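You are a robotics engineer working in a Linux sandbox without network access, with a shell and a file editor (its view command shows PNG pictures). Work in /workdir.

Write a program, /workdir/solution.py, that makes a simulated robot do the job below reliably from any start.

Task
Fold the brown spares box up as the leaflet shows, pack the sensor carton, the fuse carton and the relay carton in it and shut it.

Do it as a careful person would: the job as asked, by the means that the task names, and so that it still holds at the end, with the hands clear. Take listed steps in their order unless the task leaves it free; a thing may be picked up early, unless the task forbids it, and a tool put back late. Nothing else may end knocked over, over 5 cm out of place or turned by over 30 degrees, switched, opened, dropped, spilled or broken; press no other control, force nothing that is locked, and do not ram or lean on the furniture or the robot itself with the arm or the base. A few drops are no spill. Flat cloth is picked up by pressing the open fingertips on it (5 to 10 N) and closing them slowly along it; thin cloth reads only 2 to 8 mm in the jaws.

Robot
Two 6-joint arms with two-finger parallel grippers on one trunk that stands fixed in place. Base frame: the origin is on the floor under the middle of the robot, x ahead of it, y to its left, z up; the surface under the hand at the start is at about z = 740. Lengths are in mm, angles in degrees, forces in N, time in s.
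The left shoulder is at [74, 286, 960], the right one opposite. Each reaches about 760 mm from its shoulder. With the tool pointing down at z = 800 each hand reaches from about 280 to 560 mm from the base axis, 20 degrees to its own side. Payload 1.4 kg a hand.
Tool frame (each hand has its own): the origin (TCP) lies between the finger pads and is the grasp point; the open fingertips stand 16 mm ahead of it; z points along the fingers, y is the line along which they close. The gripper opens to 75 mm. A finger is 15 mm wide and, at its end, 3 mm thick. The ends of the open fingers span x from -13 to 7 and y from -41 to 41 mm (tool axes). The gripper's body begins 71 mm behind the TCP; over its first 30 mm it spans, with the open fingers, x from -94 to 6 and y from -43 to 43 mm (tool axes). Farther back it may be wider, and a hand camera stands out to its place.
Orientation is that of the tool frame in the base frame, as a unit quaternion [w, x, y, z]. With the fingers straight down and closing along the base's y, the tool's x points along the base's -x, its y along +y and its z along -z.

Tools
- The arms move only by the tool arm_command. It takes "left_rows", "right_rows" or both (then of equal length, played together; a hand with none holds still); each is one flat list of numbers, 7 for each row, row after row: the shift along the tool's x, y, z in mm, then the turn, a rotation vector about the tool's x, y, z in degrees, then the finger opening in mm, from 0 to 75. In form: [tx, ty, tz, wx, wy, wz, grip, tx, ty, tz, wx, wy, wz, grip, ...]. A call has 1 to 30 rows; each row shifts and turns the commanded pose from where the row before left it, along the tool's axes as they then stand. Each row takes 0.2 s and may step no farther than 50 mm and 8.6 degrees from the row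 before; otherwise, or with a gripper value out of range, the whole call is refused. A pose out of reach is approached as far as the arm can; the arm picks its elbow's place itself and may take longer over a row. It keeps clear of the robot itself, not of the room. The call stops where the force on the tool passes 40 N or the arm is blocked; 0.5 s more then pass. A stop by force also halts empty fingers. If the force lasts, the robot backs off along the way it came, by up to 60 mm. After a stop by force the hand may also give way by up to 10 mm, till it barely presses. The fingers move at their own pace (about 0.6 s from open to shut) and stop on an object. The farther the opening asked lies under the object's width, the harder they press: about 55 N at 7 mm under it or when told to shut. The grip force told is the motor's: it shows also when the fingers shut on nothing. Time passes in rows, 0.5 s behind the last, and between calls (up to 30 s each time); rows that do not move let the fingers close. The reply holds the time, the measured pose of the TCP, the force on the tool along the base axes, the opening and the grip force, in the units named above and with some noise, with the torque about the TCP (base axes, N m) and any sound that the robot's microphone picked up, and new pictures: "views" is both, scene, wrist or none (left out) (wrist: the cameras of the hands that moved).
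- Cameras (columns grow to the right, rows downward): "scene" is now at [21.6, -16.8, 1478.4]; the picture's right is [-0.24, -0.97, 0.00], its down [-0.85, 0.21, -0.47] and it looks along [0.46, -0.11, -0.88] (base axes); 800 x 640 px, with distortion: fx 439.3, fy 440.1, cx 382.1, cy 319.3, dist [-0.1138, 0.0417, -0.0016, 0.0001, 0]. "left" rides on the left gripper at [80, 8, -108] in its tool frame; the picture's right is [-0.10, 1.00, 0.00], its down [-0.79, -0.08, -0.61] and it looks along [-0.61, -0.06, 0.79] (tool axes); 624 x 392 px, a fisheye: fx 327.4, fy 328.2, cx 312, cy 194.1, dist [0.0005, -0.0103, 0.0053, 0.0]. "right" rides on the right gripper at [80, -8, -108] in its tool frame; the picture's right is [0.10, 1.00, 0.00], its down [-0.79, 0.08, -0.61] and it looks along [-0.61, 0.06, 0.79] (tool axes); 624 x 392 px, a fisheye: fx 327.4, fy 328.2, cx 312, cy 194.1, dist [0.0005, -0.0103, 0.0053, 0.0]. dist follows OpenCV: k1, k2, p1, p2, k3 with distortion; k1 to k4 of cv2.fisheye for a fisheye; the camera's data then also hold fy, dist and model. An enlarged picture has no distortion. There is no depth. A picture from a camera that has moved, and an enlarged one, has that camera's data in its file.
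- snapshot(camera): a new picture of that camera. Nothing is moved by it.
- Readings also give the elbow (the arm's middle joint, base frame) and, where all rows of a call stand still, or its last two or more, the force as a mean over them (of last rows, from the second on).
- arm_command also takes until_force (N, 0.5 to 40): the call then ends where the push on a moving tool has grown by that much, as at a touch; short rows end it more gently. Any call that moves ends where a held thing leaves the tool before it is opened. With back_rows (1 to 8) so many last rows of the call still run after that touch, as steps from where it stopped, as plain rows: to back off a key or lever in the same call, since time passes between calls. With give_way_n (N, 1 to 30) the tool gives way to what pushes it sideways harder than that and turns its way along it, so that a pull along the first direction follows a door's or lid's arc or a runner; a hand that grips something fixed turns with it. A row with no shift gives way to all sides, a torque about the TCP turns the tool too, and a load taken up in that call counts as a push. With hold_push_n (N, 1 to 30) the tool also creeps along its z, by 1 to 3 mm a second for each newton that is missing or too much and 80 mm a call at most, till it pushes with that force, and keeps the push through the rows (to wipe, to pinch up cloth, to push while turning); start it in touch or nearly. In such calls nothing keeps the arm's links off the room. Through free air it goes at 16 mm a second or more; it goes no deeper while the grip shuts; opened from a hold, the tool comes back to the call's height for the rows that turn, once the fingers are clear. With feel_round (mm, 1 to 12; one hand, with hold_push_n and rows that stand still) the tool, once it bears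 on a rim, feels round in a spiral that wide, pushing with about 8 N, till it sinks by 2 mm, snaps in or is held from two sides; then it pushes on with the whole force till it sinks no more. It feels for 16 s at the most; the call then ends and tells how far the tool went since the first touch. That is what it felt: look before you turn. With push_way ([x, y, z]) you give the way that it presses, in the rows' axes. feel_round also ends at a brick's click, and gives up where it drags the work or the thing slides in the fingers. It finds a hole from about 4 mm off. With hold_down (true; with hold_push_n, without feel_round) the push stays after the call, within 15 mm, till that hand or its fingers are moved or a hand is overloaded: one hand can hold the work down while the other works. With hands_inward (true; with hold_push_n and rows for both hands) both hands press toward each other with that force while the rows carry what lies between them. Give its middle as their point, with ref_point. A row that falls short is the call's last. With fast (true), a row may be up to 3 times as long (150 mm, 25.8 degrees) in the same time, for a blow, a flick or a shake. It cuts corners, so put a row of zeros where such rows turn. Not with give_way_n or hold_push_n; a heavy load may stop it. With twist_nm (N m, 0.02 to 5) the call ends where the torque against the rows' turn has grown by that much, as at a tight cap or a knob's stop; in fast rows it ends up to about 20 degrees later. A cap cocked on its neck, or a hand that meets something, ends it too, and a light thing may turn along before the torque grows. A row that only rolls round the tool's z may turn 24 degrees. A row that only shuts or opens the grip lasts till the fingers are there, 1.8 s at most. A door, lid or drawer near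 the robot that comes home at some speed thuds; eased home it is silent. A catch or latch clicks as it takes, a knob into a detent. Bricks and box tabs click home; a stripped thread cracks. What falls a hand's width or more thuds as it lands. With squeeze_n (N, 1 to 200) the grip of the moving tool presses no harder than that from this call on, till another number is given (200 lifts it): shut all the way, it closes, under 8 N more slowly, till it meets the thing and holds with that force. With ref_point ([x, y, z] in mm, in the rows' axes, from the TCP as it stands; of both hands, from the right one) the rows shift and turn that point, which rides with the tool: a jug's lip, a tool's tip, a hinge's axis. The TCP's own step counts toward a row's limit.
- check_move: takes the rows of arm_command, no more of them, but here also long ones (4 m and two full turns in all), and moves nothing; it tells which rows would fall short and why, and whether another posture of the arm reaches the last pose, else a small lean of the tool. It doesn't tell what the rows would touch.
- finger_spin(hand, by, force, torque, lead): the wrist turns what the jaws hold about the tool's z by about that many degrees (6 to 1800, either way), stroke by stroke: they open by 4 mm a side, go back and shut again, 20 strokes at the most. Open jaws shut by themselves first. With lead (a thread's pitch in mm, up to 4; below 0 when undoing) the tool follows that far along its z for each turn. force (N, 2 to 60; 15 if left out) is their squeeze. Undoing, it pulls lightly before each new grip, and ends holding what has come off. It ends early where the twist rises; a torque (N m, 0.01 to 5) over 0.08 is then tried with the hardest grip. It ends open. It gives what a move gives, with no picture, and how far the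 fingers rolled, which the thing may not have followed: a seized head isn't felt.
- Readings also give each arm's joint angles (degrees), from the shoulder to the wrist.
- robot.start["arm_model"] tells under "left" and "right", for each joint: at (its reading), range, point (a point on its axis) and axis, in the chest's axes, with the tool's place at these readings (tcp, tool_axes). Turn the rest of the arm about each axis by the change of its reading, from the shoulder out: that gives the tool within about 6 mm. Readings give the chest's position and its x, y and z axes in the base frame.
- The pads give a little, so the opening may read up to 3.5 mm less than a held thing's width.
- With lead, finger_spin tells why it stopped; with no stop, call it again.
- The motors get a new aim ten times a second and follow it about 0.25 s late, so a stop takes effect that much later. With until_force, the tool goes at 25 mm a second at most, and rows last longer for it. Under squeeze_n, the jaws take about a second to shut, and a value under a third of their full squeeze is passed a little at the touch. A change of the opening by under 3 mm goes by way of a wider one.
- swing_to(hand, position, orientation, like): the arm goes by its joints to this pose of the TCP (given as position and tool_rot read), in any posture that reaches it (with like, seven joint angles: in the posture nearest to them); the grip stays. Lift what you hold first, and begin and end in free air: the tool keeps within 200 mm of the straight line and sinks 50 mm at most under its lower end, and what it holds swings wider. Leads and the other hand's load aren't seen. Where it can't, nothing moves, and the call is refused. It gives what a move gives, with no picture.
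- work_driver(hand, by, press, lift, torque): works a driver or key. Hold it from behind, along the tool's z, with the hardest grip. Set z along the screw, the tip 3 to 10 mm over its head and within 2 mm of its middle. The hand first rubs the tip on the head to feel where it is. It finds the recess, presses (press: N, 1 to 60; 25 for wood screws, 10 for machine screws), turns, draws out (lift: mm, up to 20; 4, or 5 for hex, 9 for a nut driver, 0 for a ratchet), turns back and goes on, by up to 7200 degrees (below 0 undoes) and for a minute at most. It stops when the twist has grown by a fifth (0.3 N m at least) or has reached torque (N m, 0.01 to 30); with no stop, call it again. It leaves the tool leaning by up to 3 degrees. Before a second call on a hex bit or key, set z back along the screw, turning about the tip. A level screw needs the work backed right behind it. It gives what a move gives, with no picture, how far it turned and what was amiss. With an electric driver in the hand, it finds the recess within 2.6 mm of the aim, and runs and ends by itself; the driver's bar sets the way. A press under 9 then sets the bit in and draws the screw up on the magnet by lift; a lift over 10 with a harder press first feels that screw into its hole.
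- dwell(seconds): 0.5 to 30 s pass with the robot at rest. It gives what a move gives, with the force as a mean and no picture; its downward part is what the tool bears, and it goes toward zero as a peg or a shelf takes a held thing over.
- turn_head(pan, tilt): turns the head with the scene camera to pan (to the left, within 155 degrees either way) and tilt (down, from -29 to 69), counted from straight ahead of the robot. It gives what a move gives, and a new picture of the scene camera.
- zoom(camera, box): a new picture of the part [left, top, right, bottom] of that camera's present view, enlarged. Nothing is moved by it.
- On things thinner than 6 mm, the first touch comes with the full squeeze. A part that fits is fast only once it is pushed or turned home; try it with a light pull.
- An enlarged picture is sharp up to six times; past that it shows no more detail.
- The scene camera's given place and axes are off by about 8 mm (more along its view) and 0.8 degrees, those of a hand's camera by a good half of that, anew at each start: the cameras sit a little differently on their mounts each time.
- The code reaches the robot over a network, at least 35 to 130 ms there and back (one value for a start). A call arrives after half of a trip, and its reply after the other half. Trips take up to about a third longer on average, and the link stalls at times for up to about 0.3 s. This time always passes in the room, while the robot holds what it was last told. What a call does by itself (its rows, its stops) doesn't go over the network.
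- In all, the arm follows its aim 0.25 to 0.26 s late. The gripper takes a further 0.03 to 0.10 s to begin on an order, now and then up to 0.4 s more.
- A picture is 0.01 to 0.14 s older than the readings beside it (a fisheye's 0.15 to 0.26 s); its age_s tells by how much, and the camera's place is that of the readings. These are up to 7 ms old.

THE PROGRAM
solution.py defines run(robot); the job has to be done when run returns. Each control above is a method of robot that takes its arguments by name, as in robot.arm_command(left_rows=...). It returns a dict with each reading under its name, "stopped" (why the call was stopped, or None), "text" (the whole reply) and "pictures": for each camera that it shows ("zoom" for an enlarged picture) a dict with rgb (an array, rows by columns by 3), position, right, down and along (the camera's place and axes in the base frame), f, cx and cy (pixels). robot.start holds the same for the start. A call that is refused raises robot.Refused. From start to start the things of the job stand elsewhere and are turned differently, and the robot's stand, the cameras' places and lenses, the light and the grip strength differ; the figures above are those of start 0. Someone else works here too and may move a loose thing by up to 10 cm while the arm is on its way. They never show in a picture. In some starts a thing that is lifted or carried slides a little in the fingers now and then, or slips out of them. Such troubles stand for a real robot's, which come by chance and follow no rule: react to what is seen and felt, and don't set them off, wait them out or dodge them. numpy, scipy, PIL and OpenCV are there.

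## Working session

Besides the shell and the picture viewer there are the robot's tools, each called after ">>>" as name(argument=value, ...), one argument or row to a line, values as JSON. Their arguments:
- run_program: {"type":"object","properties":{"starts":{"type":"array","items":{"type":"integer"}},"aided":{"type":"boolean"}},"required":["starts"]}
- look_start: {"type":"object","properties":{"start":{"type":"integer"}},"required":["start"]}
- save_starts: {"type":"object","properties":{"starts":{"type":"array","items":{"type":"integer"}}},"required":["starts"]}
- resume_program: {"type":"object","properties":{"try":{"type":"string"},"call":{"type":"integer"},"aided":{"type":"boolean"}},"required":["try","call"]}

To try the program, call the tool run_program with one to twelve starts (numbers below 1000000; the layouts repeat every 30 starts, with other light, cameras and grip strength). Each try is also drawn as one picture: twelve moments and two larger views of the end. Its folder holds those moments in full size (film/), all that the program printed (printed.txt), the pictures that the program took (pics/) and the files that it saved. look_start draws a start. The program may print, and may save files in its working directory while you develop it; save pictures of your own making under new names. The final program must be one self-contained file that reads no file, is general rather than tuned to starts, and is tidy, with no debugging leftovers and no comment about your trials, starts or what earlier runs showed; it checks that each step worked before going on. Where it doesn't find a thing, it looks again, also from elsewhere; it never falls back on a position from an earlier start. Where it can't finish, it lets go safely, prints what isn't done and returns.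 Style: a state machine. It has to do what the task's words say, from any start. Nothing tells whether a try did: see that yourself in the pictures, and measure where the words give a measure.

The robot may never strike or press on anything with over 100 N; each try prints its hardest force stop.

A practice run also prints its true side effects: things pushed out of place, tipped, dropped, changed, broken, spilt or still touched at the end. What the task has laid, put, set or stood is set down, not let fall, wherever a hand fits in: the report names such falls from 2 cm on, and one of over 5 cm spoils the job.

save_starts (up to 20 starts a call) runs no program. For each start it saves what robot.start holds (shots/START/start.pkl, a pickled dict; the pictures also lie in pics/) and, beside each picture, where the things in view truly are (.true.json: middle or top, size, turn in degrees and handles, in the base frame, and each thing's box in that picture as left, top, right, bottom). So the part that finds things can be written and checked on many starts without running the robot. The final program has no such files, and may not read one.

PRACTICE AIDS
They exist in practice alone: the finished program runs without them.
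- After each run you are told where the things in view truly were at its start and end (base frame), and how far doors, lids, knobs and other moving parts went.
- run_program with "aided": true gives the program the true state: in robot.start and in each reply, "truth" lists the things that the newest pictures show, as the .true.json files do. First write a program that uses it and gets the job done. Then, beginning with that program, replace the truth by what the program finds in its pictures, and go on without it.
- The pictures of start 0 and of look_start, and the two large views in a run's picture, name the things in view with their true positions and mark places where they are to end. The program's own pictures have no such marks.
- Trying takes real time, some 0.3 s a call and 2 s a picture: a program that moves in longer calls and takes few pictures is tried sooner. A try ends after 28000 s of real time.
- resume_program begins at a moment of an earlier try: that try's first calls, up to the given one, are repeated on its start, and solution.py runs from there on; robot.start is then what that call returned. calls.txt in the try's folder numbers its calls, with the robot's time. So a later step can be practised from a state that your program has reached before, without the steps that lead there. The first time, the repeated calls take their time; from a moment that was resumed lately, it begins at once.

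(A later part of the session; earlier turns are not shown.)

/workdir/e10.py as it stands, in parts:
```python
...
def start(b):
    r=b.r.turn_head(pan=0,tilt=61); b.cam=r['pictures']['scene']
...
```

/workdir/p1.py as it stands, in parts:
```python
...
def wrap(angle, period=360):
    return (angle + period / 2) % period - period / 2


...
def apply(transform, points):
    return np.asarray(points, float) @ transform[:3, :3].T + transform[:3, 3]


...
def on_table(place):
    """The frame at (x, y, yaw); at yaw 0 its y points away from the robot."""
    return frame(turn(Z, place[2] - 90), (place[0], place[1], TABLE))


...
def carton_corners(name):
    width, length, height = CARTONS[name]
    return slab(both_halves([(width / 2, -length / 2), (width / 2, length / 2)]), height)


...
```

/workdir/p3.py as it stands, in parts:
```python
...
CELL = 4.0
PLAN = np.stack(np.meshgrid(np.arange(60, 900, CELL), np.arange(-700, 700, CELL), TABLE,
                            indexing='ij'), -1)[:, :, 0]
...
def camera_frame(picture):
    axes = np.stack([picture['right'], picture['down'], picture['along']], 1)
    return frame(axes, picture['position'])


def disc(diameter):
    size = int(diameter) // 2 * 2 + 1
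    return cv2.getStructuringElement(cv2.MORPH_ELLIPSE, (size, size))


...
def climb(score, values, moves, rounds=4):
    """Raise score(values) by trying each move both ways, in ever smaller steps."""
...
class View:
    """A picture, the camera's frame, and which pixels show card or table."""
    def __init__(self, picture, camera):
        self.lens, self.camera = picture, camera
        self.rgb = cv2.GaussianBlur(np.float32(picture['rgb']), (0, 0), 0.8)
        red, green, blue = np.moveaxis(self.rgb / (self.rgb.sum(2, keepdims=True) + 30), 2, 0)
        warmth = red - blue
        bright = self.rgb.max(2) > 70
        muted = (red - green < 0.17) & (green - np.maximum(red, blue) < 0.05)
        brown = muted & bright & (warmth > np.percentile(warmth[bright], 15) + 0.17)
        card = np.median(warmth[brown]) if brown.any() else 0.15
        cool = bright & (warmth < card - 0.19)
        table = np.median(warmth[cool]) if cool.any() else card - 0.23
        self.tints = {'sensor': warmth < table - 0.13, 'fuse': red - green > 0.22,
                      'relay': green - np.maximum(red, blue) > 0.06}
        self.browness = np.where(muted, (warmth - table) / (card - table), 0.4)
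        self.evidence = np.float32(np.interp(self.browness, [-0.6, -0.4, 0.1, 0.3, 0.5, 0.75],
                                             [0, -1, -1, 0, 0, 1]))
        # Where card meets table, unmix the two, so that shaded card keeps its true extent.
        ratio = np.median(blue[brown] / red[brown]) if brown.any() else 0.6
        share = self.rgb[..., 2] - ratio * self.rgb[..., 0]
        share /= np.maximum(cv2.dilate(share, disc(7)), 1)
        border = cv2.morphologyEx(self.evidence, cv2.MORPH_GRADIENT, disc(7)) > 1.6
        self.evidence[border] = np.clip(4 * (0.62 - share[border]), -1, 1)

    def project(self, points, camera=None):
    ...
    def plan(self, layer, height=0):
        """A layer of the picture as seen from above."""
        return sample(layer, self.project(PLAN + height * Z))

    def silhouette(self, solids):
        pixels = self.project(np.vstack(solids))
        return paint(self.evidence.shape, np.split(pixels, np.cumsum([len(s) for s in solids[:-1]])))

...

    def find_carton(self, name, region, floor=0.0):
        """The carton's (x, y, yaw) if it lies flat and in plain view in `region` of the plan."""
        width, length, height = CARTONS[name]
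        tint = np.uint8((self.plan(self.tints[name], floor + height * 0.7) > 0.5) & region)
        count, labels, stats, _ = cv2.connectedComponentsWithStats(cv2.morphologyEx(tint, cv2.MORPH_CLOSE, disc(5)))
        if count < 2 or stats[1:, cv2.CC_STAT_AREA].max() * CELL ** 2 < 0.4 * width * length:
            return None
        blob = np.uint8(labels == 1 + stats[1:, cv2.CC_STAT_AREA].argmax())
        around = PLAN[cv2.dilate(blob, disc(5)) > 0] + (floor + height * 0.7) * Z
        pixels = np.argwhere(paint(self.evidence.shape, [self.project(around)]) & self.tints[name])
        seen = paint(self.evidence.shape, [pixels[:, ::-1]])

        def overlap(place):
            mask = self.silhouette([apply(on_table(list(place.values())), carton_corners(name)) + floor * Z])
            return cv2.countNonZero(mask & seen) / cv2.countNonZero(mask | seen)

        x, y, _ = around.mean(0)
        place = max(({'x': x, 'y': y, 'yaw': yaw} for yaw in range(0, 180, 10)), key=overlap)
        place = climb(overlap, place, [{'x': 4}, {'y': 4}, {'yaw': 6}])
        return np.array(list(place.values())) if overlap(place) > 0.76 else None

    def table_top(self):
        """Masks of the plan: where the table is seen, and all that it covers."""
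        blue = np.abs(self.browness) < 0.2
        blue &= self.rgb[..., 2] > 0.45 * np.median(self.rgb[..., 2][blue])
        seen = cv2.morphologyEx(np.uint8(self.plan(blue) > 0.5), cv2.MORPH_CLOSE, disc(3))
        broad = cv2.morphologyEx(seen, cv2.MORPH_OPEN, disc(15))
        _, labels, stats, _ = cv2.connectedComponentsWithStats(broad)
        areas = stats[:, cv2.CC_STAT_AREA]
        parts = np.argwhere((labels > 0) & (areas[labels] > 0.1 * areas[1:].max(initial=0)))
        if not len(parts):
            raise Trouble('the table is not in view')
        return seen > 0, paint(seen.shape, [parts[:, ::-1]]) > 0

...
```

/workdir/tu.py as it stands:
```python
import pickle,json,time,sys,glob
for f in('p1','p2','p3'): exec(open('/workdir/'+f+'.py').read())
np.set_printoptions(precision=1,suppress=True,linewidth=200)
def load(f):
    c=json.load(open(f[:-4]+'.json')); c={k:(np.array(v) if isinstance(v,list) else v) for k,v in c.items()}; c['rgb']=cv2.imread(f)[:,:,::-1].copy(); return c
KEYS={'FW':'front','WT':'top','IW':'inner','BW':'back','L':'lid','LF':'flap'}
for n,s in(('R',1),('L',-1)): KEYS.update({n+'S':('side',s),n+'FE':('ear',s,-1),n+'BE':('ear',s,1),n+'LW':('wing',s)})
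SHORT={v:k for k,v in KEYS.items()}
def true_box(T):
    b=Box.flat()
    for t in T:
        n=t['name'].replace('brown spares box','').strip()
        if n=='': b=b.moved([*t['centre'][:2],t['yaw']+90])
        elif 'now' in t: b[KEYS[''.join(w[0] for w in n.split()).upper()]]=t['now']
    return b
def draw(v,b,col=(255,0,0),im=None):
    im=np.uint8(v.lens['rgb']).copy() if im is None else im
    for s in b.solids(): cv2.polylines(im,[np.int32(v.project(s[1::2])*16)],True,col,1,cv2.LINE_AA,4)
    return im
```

View /workdir/pics/a.png

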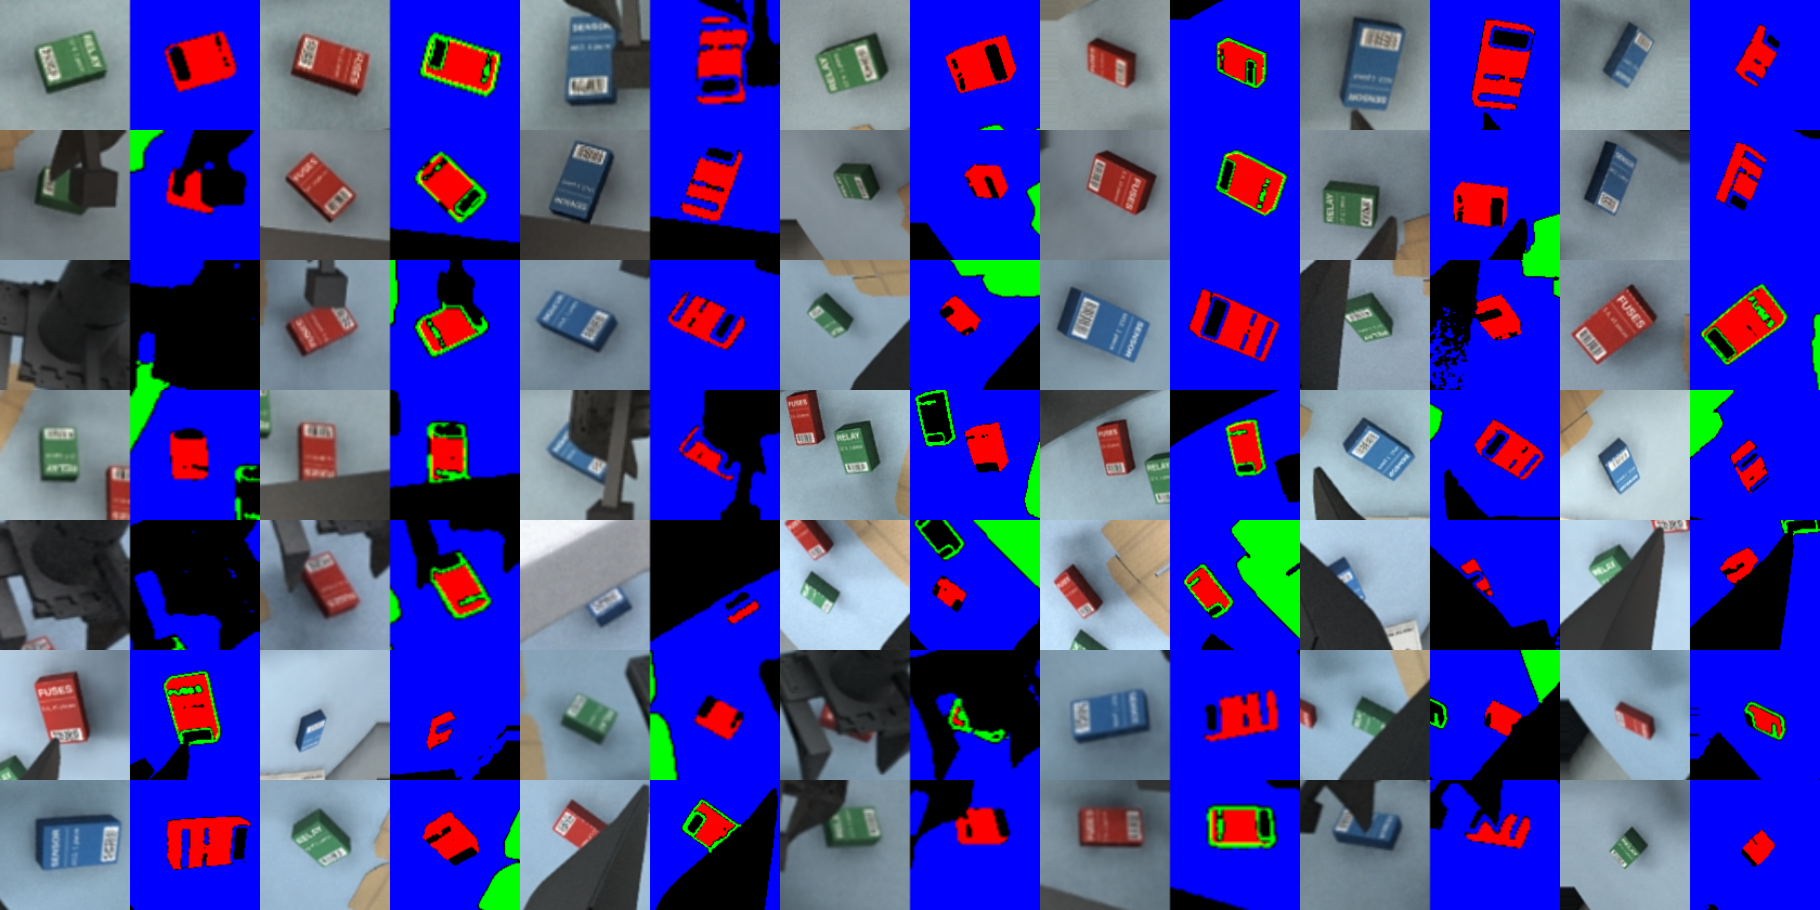

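```bash
cd /workdir && python - <<'EOF'
s=open('p3.py').read()
a=s.index('    def find_carton'); b=s.index('    def table_top')
s=s[:a]+'''    def find_carton(self, name, region, floor=0.0):
        """The carton's (x, y, yaw) if it lies flat and in plain view in `region` of the plan."""
        width, length, height = CARTONS[name]
        tint = self.plan(self.tints[name], floor + height * 0.7) * region
        size = round(length / CELL)
        _, share, _, (column, row) = cv2.minMaxLoc(cv2.GaussianBlur(tint, (0, 0), size / 3))
        if share < 0.15:
            return None
        filled = cv2.morphologyEx(np.uint8(self.tints[name]), cv2.MORPH_CLOSE, disc(7))
        ground = cv2.morphologyEx(np.abs(self.evidence), cv2.MORPH_OPEN, disc(5))
        evidence = np.float32(np.where(filled, 1, -0.7 * ground))

        def mask_at(place):
            return self.silhouette([apply(on_table(list(place.values())), carton_corners(name)) + floor * Z])

        def score(place):
            return cv2.mean(evidence, mask_at(place))[0]

        x, y, _ = PLAN[row, column]
        moves = [{'x': 4}, {'y': 4}, {'yaw': 6}]
        starts = sorted(({'x': x, 'y': y, 'yaw': yaw} for yaw in range(0, 180, 15)), key=score)
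        place = max((climb(score, start, moves) for start in starts[-3:]), key=score)
        return np.array(list(place.values())) if score(place) > 0.55 else None

'''+s[b:]
open('p3.py','w').write(s)
EOF
cat > tc.py <<'EOF'
exec(open('tu.py').read())
ims=[]
for s in range(0,30):
    S=pickle.load(open(f'shots/{s}/start.pkl','rb')); o=[]
    for c in ('scene','left','right'):
        T={t['name']:t for t in json.load(open(f'shots/{s}/pics/000_{c}.true.json'))['things']}
        p=S['pictures'][c]; v=View(p,camera_frame(p))
        if c=='scene': top=v.table_top()[1]
        for n in CARTONS:
            t=T.get(n+' carton'); t0=time.time(); x=v.find_carton(n,top)
            if not t:
                if x is not None: o.append('FALSE'+c+n)
                continue
            u=v.project(np.array(t['centre'])); h=36 if c=='scene' else 50
            a=cv2.resize(cv2.getRectSubPix(np.uint8(p['rgb']),(2*h,2*h),tuple(u)),(100,100))
            if x is not None:
                q=(v.project(apply(on_table(x),carton_corners(n)))-u)*50/h+49.5; cv2.polylines(a,[cv2.convexHull(np.int32(q*16))],True,(255,255,0),1,cv2.LINE_AA,4)
                o.append(c[0]+str(np.r_[x[:2]-t['centre'][:2],wrap(x[2]-90-t['yaw'],180)].round().astype(int)))
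            ims.append(a)
    if s<10: print(s,*o,round(time.time()-t0,1))
cv2.imwrite('pics/a.png',np.vstack([np.hstack(ims[i:i+17]) for i in range(0,len(ims)-16,17)])[:,:,::-1])
EOF
python tc.py
```

```text
0 s[ 3 -5  0] s[ 0 -5 -2] l[0 6 7] l[ 0 12  3] r[-24  -5 -90] 0.0
1 s[ 7  4 -2] l[-7 24  1] r[ 14 -20   3] 0.1
2 s[-1  5  7] l[-33 -38 -28] l[ 0  3 -2] r[  0 -10   5] 0.1
3 l[-6 23 16] l[-3 22  4] l[-4 22 -2] r[-16   5   1] 0.0
4 l[ 21 -96  73] l[  2 -71   3] 0.1
5 l[-4 16  1] r[26 24  4] 0.1
6 s[25  1 -1] l[ 5 -5 -1] l[-8  7  2] r[29 86  0] 0.1
7 s[-8 -9 -4] l[ -3 -26  19] l[ -8 -18   6] l[ 0 -9 12] r[  1 -15   4] 0.1
8 s[ 3 -8 -4] l[15 -2 -6] l[ 4 -8  3] l[-50   3  66] r[ 7 -7 -2] r[22 13 -7] 0.0
9 s[-24   7   5] l[ -6 -10  -4] l[ -2 -20   4] l[12  0 -2] r[-4  1  5] r[-4  8  0] 0.1
```

View /workdir/pics/a.png

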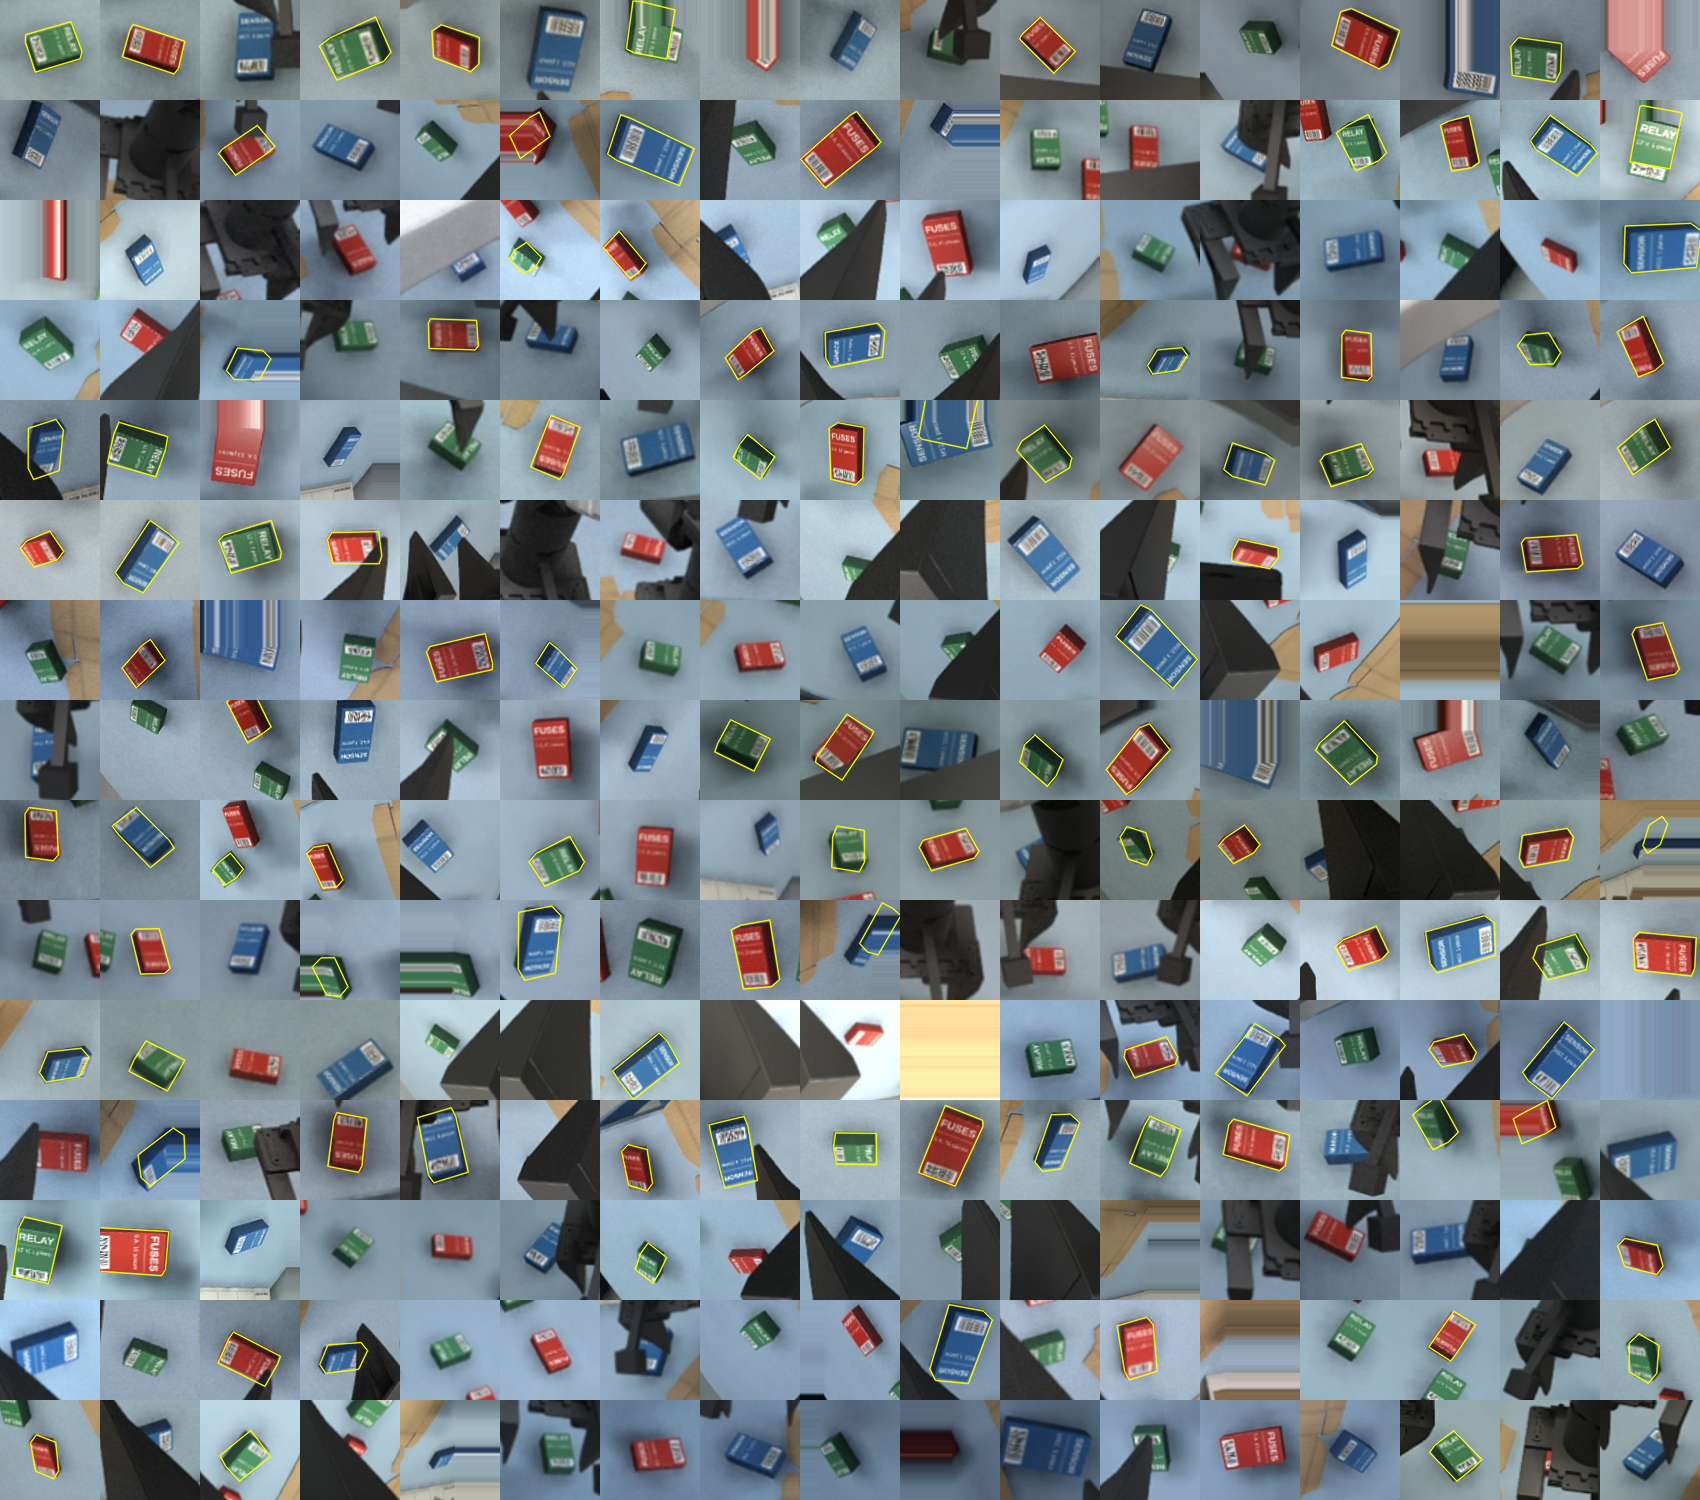

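```bash
cd /workdir && python - <<'EOF'
s=open('p3.py').read()
s=s.replace("warmth < table - 0.13, 'fuse': red - green > 0.22","warmth < table - 0.09, 'fuse': red - green > 0.17").replace("blue) > 0.06}","blue) > 0.04}")
s=s.replace('''        def mask_at(place):
            return self.silhouette([apply(on_table(list(place.values())), carton_corners(name)) + floor * Z])

        def score(place):
            return cv2.mean(evidence, mask_at(place))[0]
''','''        def solid(place):
            return apply(on_table(list(place.values())), carton_corners(name)) + floor * Z

        def score(place):
            return cv2.mean(evidence, self.silhouette([solid(place)]))[0]
''').replace("        return np.array(list(place.values())) if score(place) > 0.55 else None","""        pixels = self.project(solid(place))
        whole = (pixels > 0).all() and (pixels < evidence.shape[::-1]).all()
        return np.array(list(place.values())) if whole and score(place) > 0.4 else None""").replace("-0.7 * ground","-0.5 * ground")
open('p3.py','w').write(s)
EOF
sed -i 's/if s<10: print/if s<0: print/' tc.py; python tc.py
```

```text
(no output)
```

View /workdir/pics/a.png

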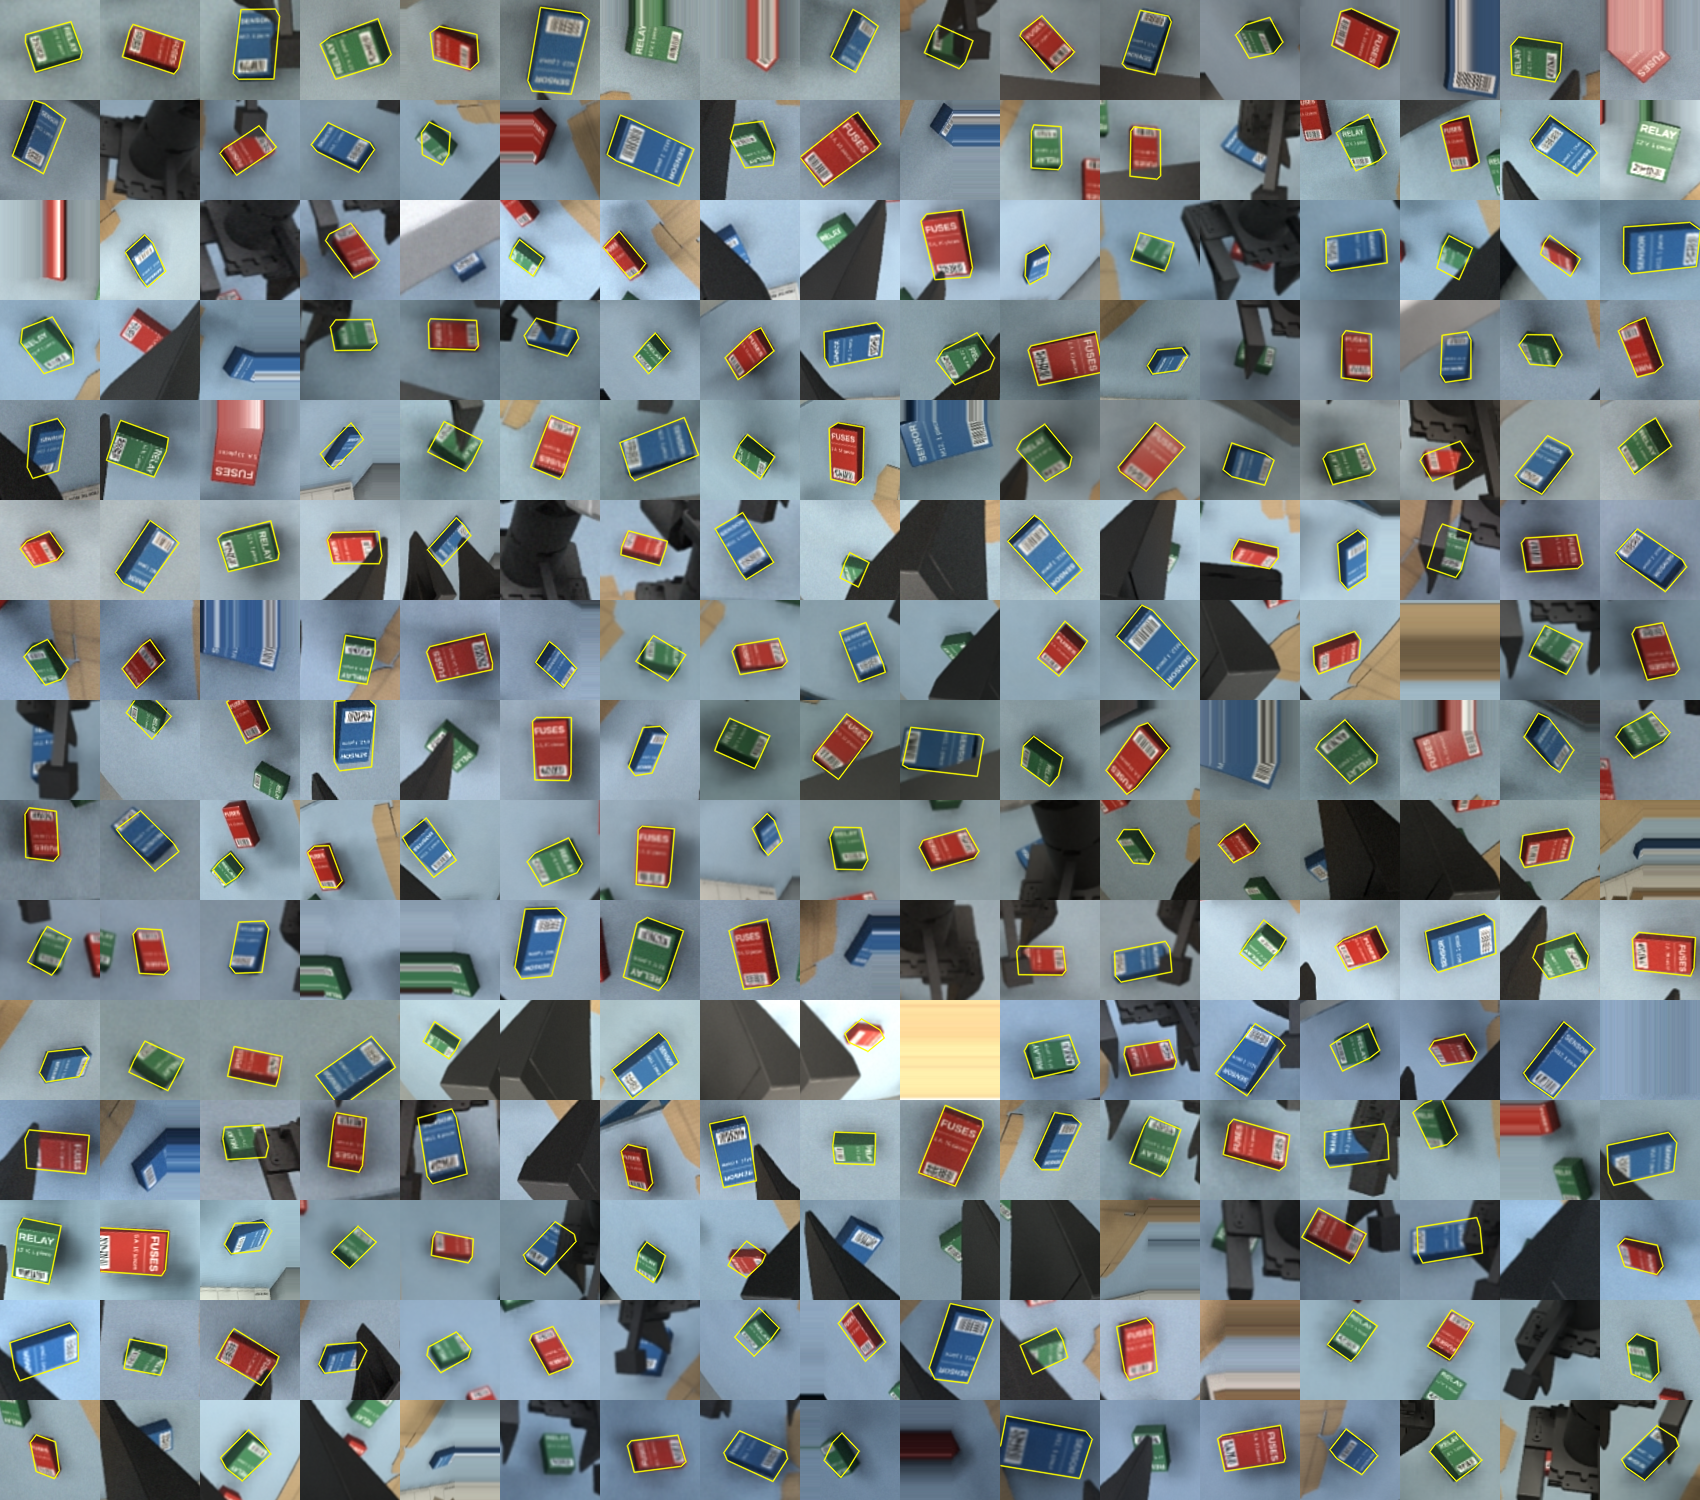

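```bash
cd /workdir && cat > lay.py <<'EOF'
exec(open('tu.py').read())
L=[]
for s in range(30):
    S=pickle.load(open(f'shots/{s}/start.pkl','rb')); T={t['name']:t for c in('scene','left','right') for t in json.load(open(f'shots/{s}/pics/000_{c}.true.json'))['things']}
    p=S['pictures']['scene']; v=View(p,camera_frame(p)); seen,top=v.table_top(); fr=PLAN[top[:,175].argmax(),0,0]
    print(s,'front',fr,true_box(T.values()).place.astype(int),*[n[0]+str([int(x) for x in(*T[n+' carton']['centre'][:2],wrap(T[n+' carton']['yaw']+90,180))]) if n+' carton' in T else '-' for n in CARTONS],'L',np.int32(S['left_position']),'R',np.int32(S['right_position']),[k for k in T if 'box' not in k and 'carton' not in k])
print([k for k in S])
EOF
python lay.py | tr -s ' '
```

```text
0 front 192.0 [ 517 -167 -60] r[273, -119, -87] f[266, -312, 57] s[324, 136, -10] L [271 37 953] R [ 325 -270 1017] []
1 front 200.0 [480 37 -70] r[406, -276, 81] f[241, -112, 50] s[236, 205, -8] L [309 130 951] R [ 300 -143 999] []
2 front 184.0 [403 -2 92] r[570, -187, 25] f[317, -222, -56] s[341, 378, 76] L [348 183 952] R [ 309 -116 952] []
3 front 188.0 [367 5 -36] r[275, -179, -7] f[215, -248, -11] s[398, 265, 57] L [ 254 100 1016] R [ 296 -152 999] []
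4 front 228.0 [ 411 -106 22] r[487, -400, 35] f[379, -341, 15] s[547, 278, 33] L [269 42 953] R [ 294 -261 950] []
5 front 184.0 [416 -90 -8] r[484, -305, 48] f[456, -465, 56] s[332, 180, -88] L [273 9 953] R [ 283 -318 950] []
6 front 208.0 [388 169 -33] r[418, -193, -71] f[275, -61, -74] s[499, 467, -85] L [ 327 268 1022] R [268 -28 980] []
7 front 220.0 [454 -24 -15] r[499, -289, 71] f[316, -247, -3] s[556, 353, 3] L [323 91 952] R [ 352 -235 952] []
8 front 188.0 [ 470 -125 -34] r[415, -357, 40] f[269, -208, -27] s[250, 122, -80] L [269 46 976] R [ 279 -278 1019] []
9 front 204.0 [382 -9 -10] r[311, -227, -74] f[457, -315, -85] s[440, 360, -23] L [323 75 951] R [ 284 -174 1021] []
10 front 280.0 [ 468 -1 -171] r[591, -241, 69] f[691, -123, 74] s[363, 292, 40] L [311 123 990] R [ 307 -130 952] []
11 front 184.0 [390 86 -22] r[444, -100, -3] f[317, -132, -71] s[274, 386, 75] L [320 233 998] R [ 259 -77 1013] []
12 front 276.0 [470 123 -18] r[610, -134, -82] f[466, -108, -61] s[376, 368, 50] L [350 182 951] R [ 287 -425 950] []
13 front 180.0 [342 37 -22] r[446, -262, 49] f[324, -243, 6] s[415, 300, 5] L [ 300 148 1000] R [ 286 -169 1000] []
14 front 188.0 [ 446 -124 -31] r[322, -339, 40] f[212, -181, -63] s[210, 111, 67] L [272 29 953] R [ 260 -295 1014] []
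15 front 252.0 [ 402 -108 -7] r[401, -439, -75] f[332, -350, -8] s[477, 306, 47] L [270 37 999] R [ 298 -257 1025] []
16 front 276.0 [475 15 -31] r[567, -298, 7] f[461, -290, -76] s[606, 254, -53] L [316 108 952] R [ 303 -548 953] []
17 front 228.0 [494 83 -59] r[370, -315, -21] f[363, -401, -1] s[460, 322, -5] L [318 107 952] R [ 353 -172 952] []
18 front 168.0 [342 58 -13] r[465, -166, -65] f[347, -202, -90] s[393, 324, -74] L [307 126 977] R [264 -71 979] []
19 front 252.0 [454 45 59] r[626, -285, 44] f[653, -144, 78] s[431, 356, -45] L [313 113 987] R [ 329 -517 953] []
20 front 176.0 [345 -8 -17] r[254, -273, 85] f[482, -248, -89] s[334, 229, -34] L [ 264 61 1000] R [ 351 -177 951] []
21 front 280.0 [ 500 -33 -176] r[618, -259, -86] f[357, -262, -19] s[404, 172, 7] L [258 86 996] R [ 313 -238 951] []
22 front 196.0 [422 72 -18] r[405, -175, -9] f[307, -204, 86] s[483, 393, -74] L [338 205 951] R [ 308 -123 952] []
23 front 232.0 [462 -41 0] r[432, -390, -42] f[521, -279, 88] s[438, 192, -30] L [269 48 951] R [ 221 -508 972] []
24 front 292.0 [450 46 5] r[582, -165, 69] f[414, -258, 65] s[472, 306, -74] L [313 111 952] R [ 298 -145 1007] []
25 front 188.0 [368 140 -38] r[494, -189, -71] f[378, -231, 17] s[451, 339, -10] L [342 194 951] R [ 282 -433 971] []
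26 front 296.0 [447 65 0] r[412, -191, -21] f[517, -192, -20] s[587, 365, -77] L [344 194 973] R [ 272 -449 1006] []
27 front 180.0 [336 51 14] r[465, -239, 6] f[317, -216, -78] s[435, 256, 75] L [382 198 952] R [ 302 -136 1013] []
28 front 216.0 [374 166 -9] r[409, -263, 36] f[532, -59, 12] s[493, 371, -25] L [ 336 259 1009] R [ 266 -56 1005] []
29 front 260.0 [ 464 -144 -176] r[366, -336, 24] f[568, -375, -62] s[406, 298, 52] L [271 34 981] R [ 313 -239 951] []
['stopped', 'text', 't', 'left_position', 'left_tool_rot', 'left_force', 'left_torque', 'left_grip_width', 'left_gripper_force', 'left_joint angles', 'left_elbow', 'right_position', 'right_tool_rot', 'right_force', 'right_torque', 'right_grip_width', 'right_gripper_force', 'right_joint angles', 'right_elbow', 'chest position', 'chest axes', 'head pan, tilt', 'pictures', 'arm_model']
```

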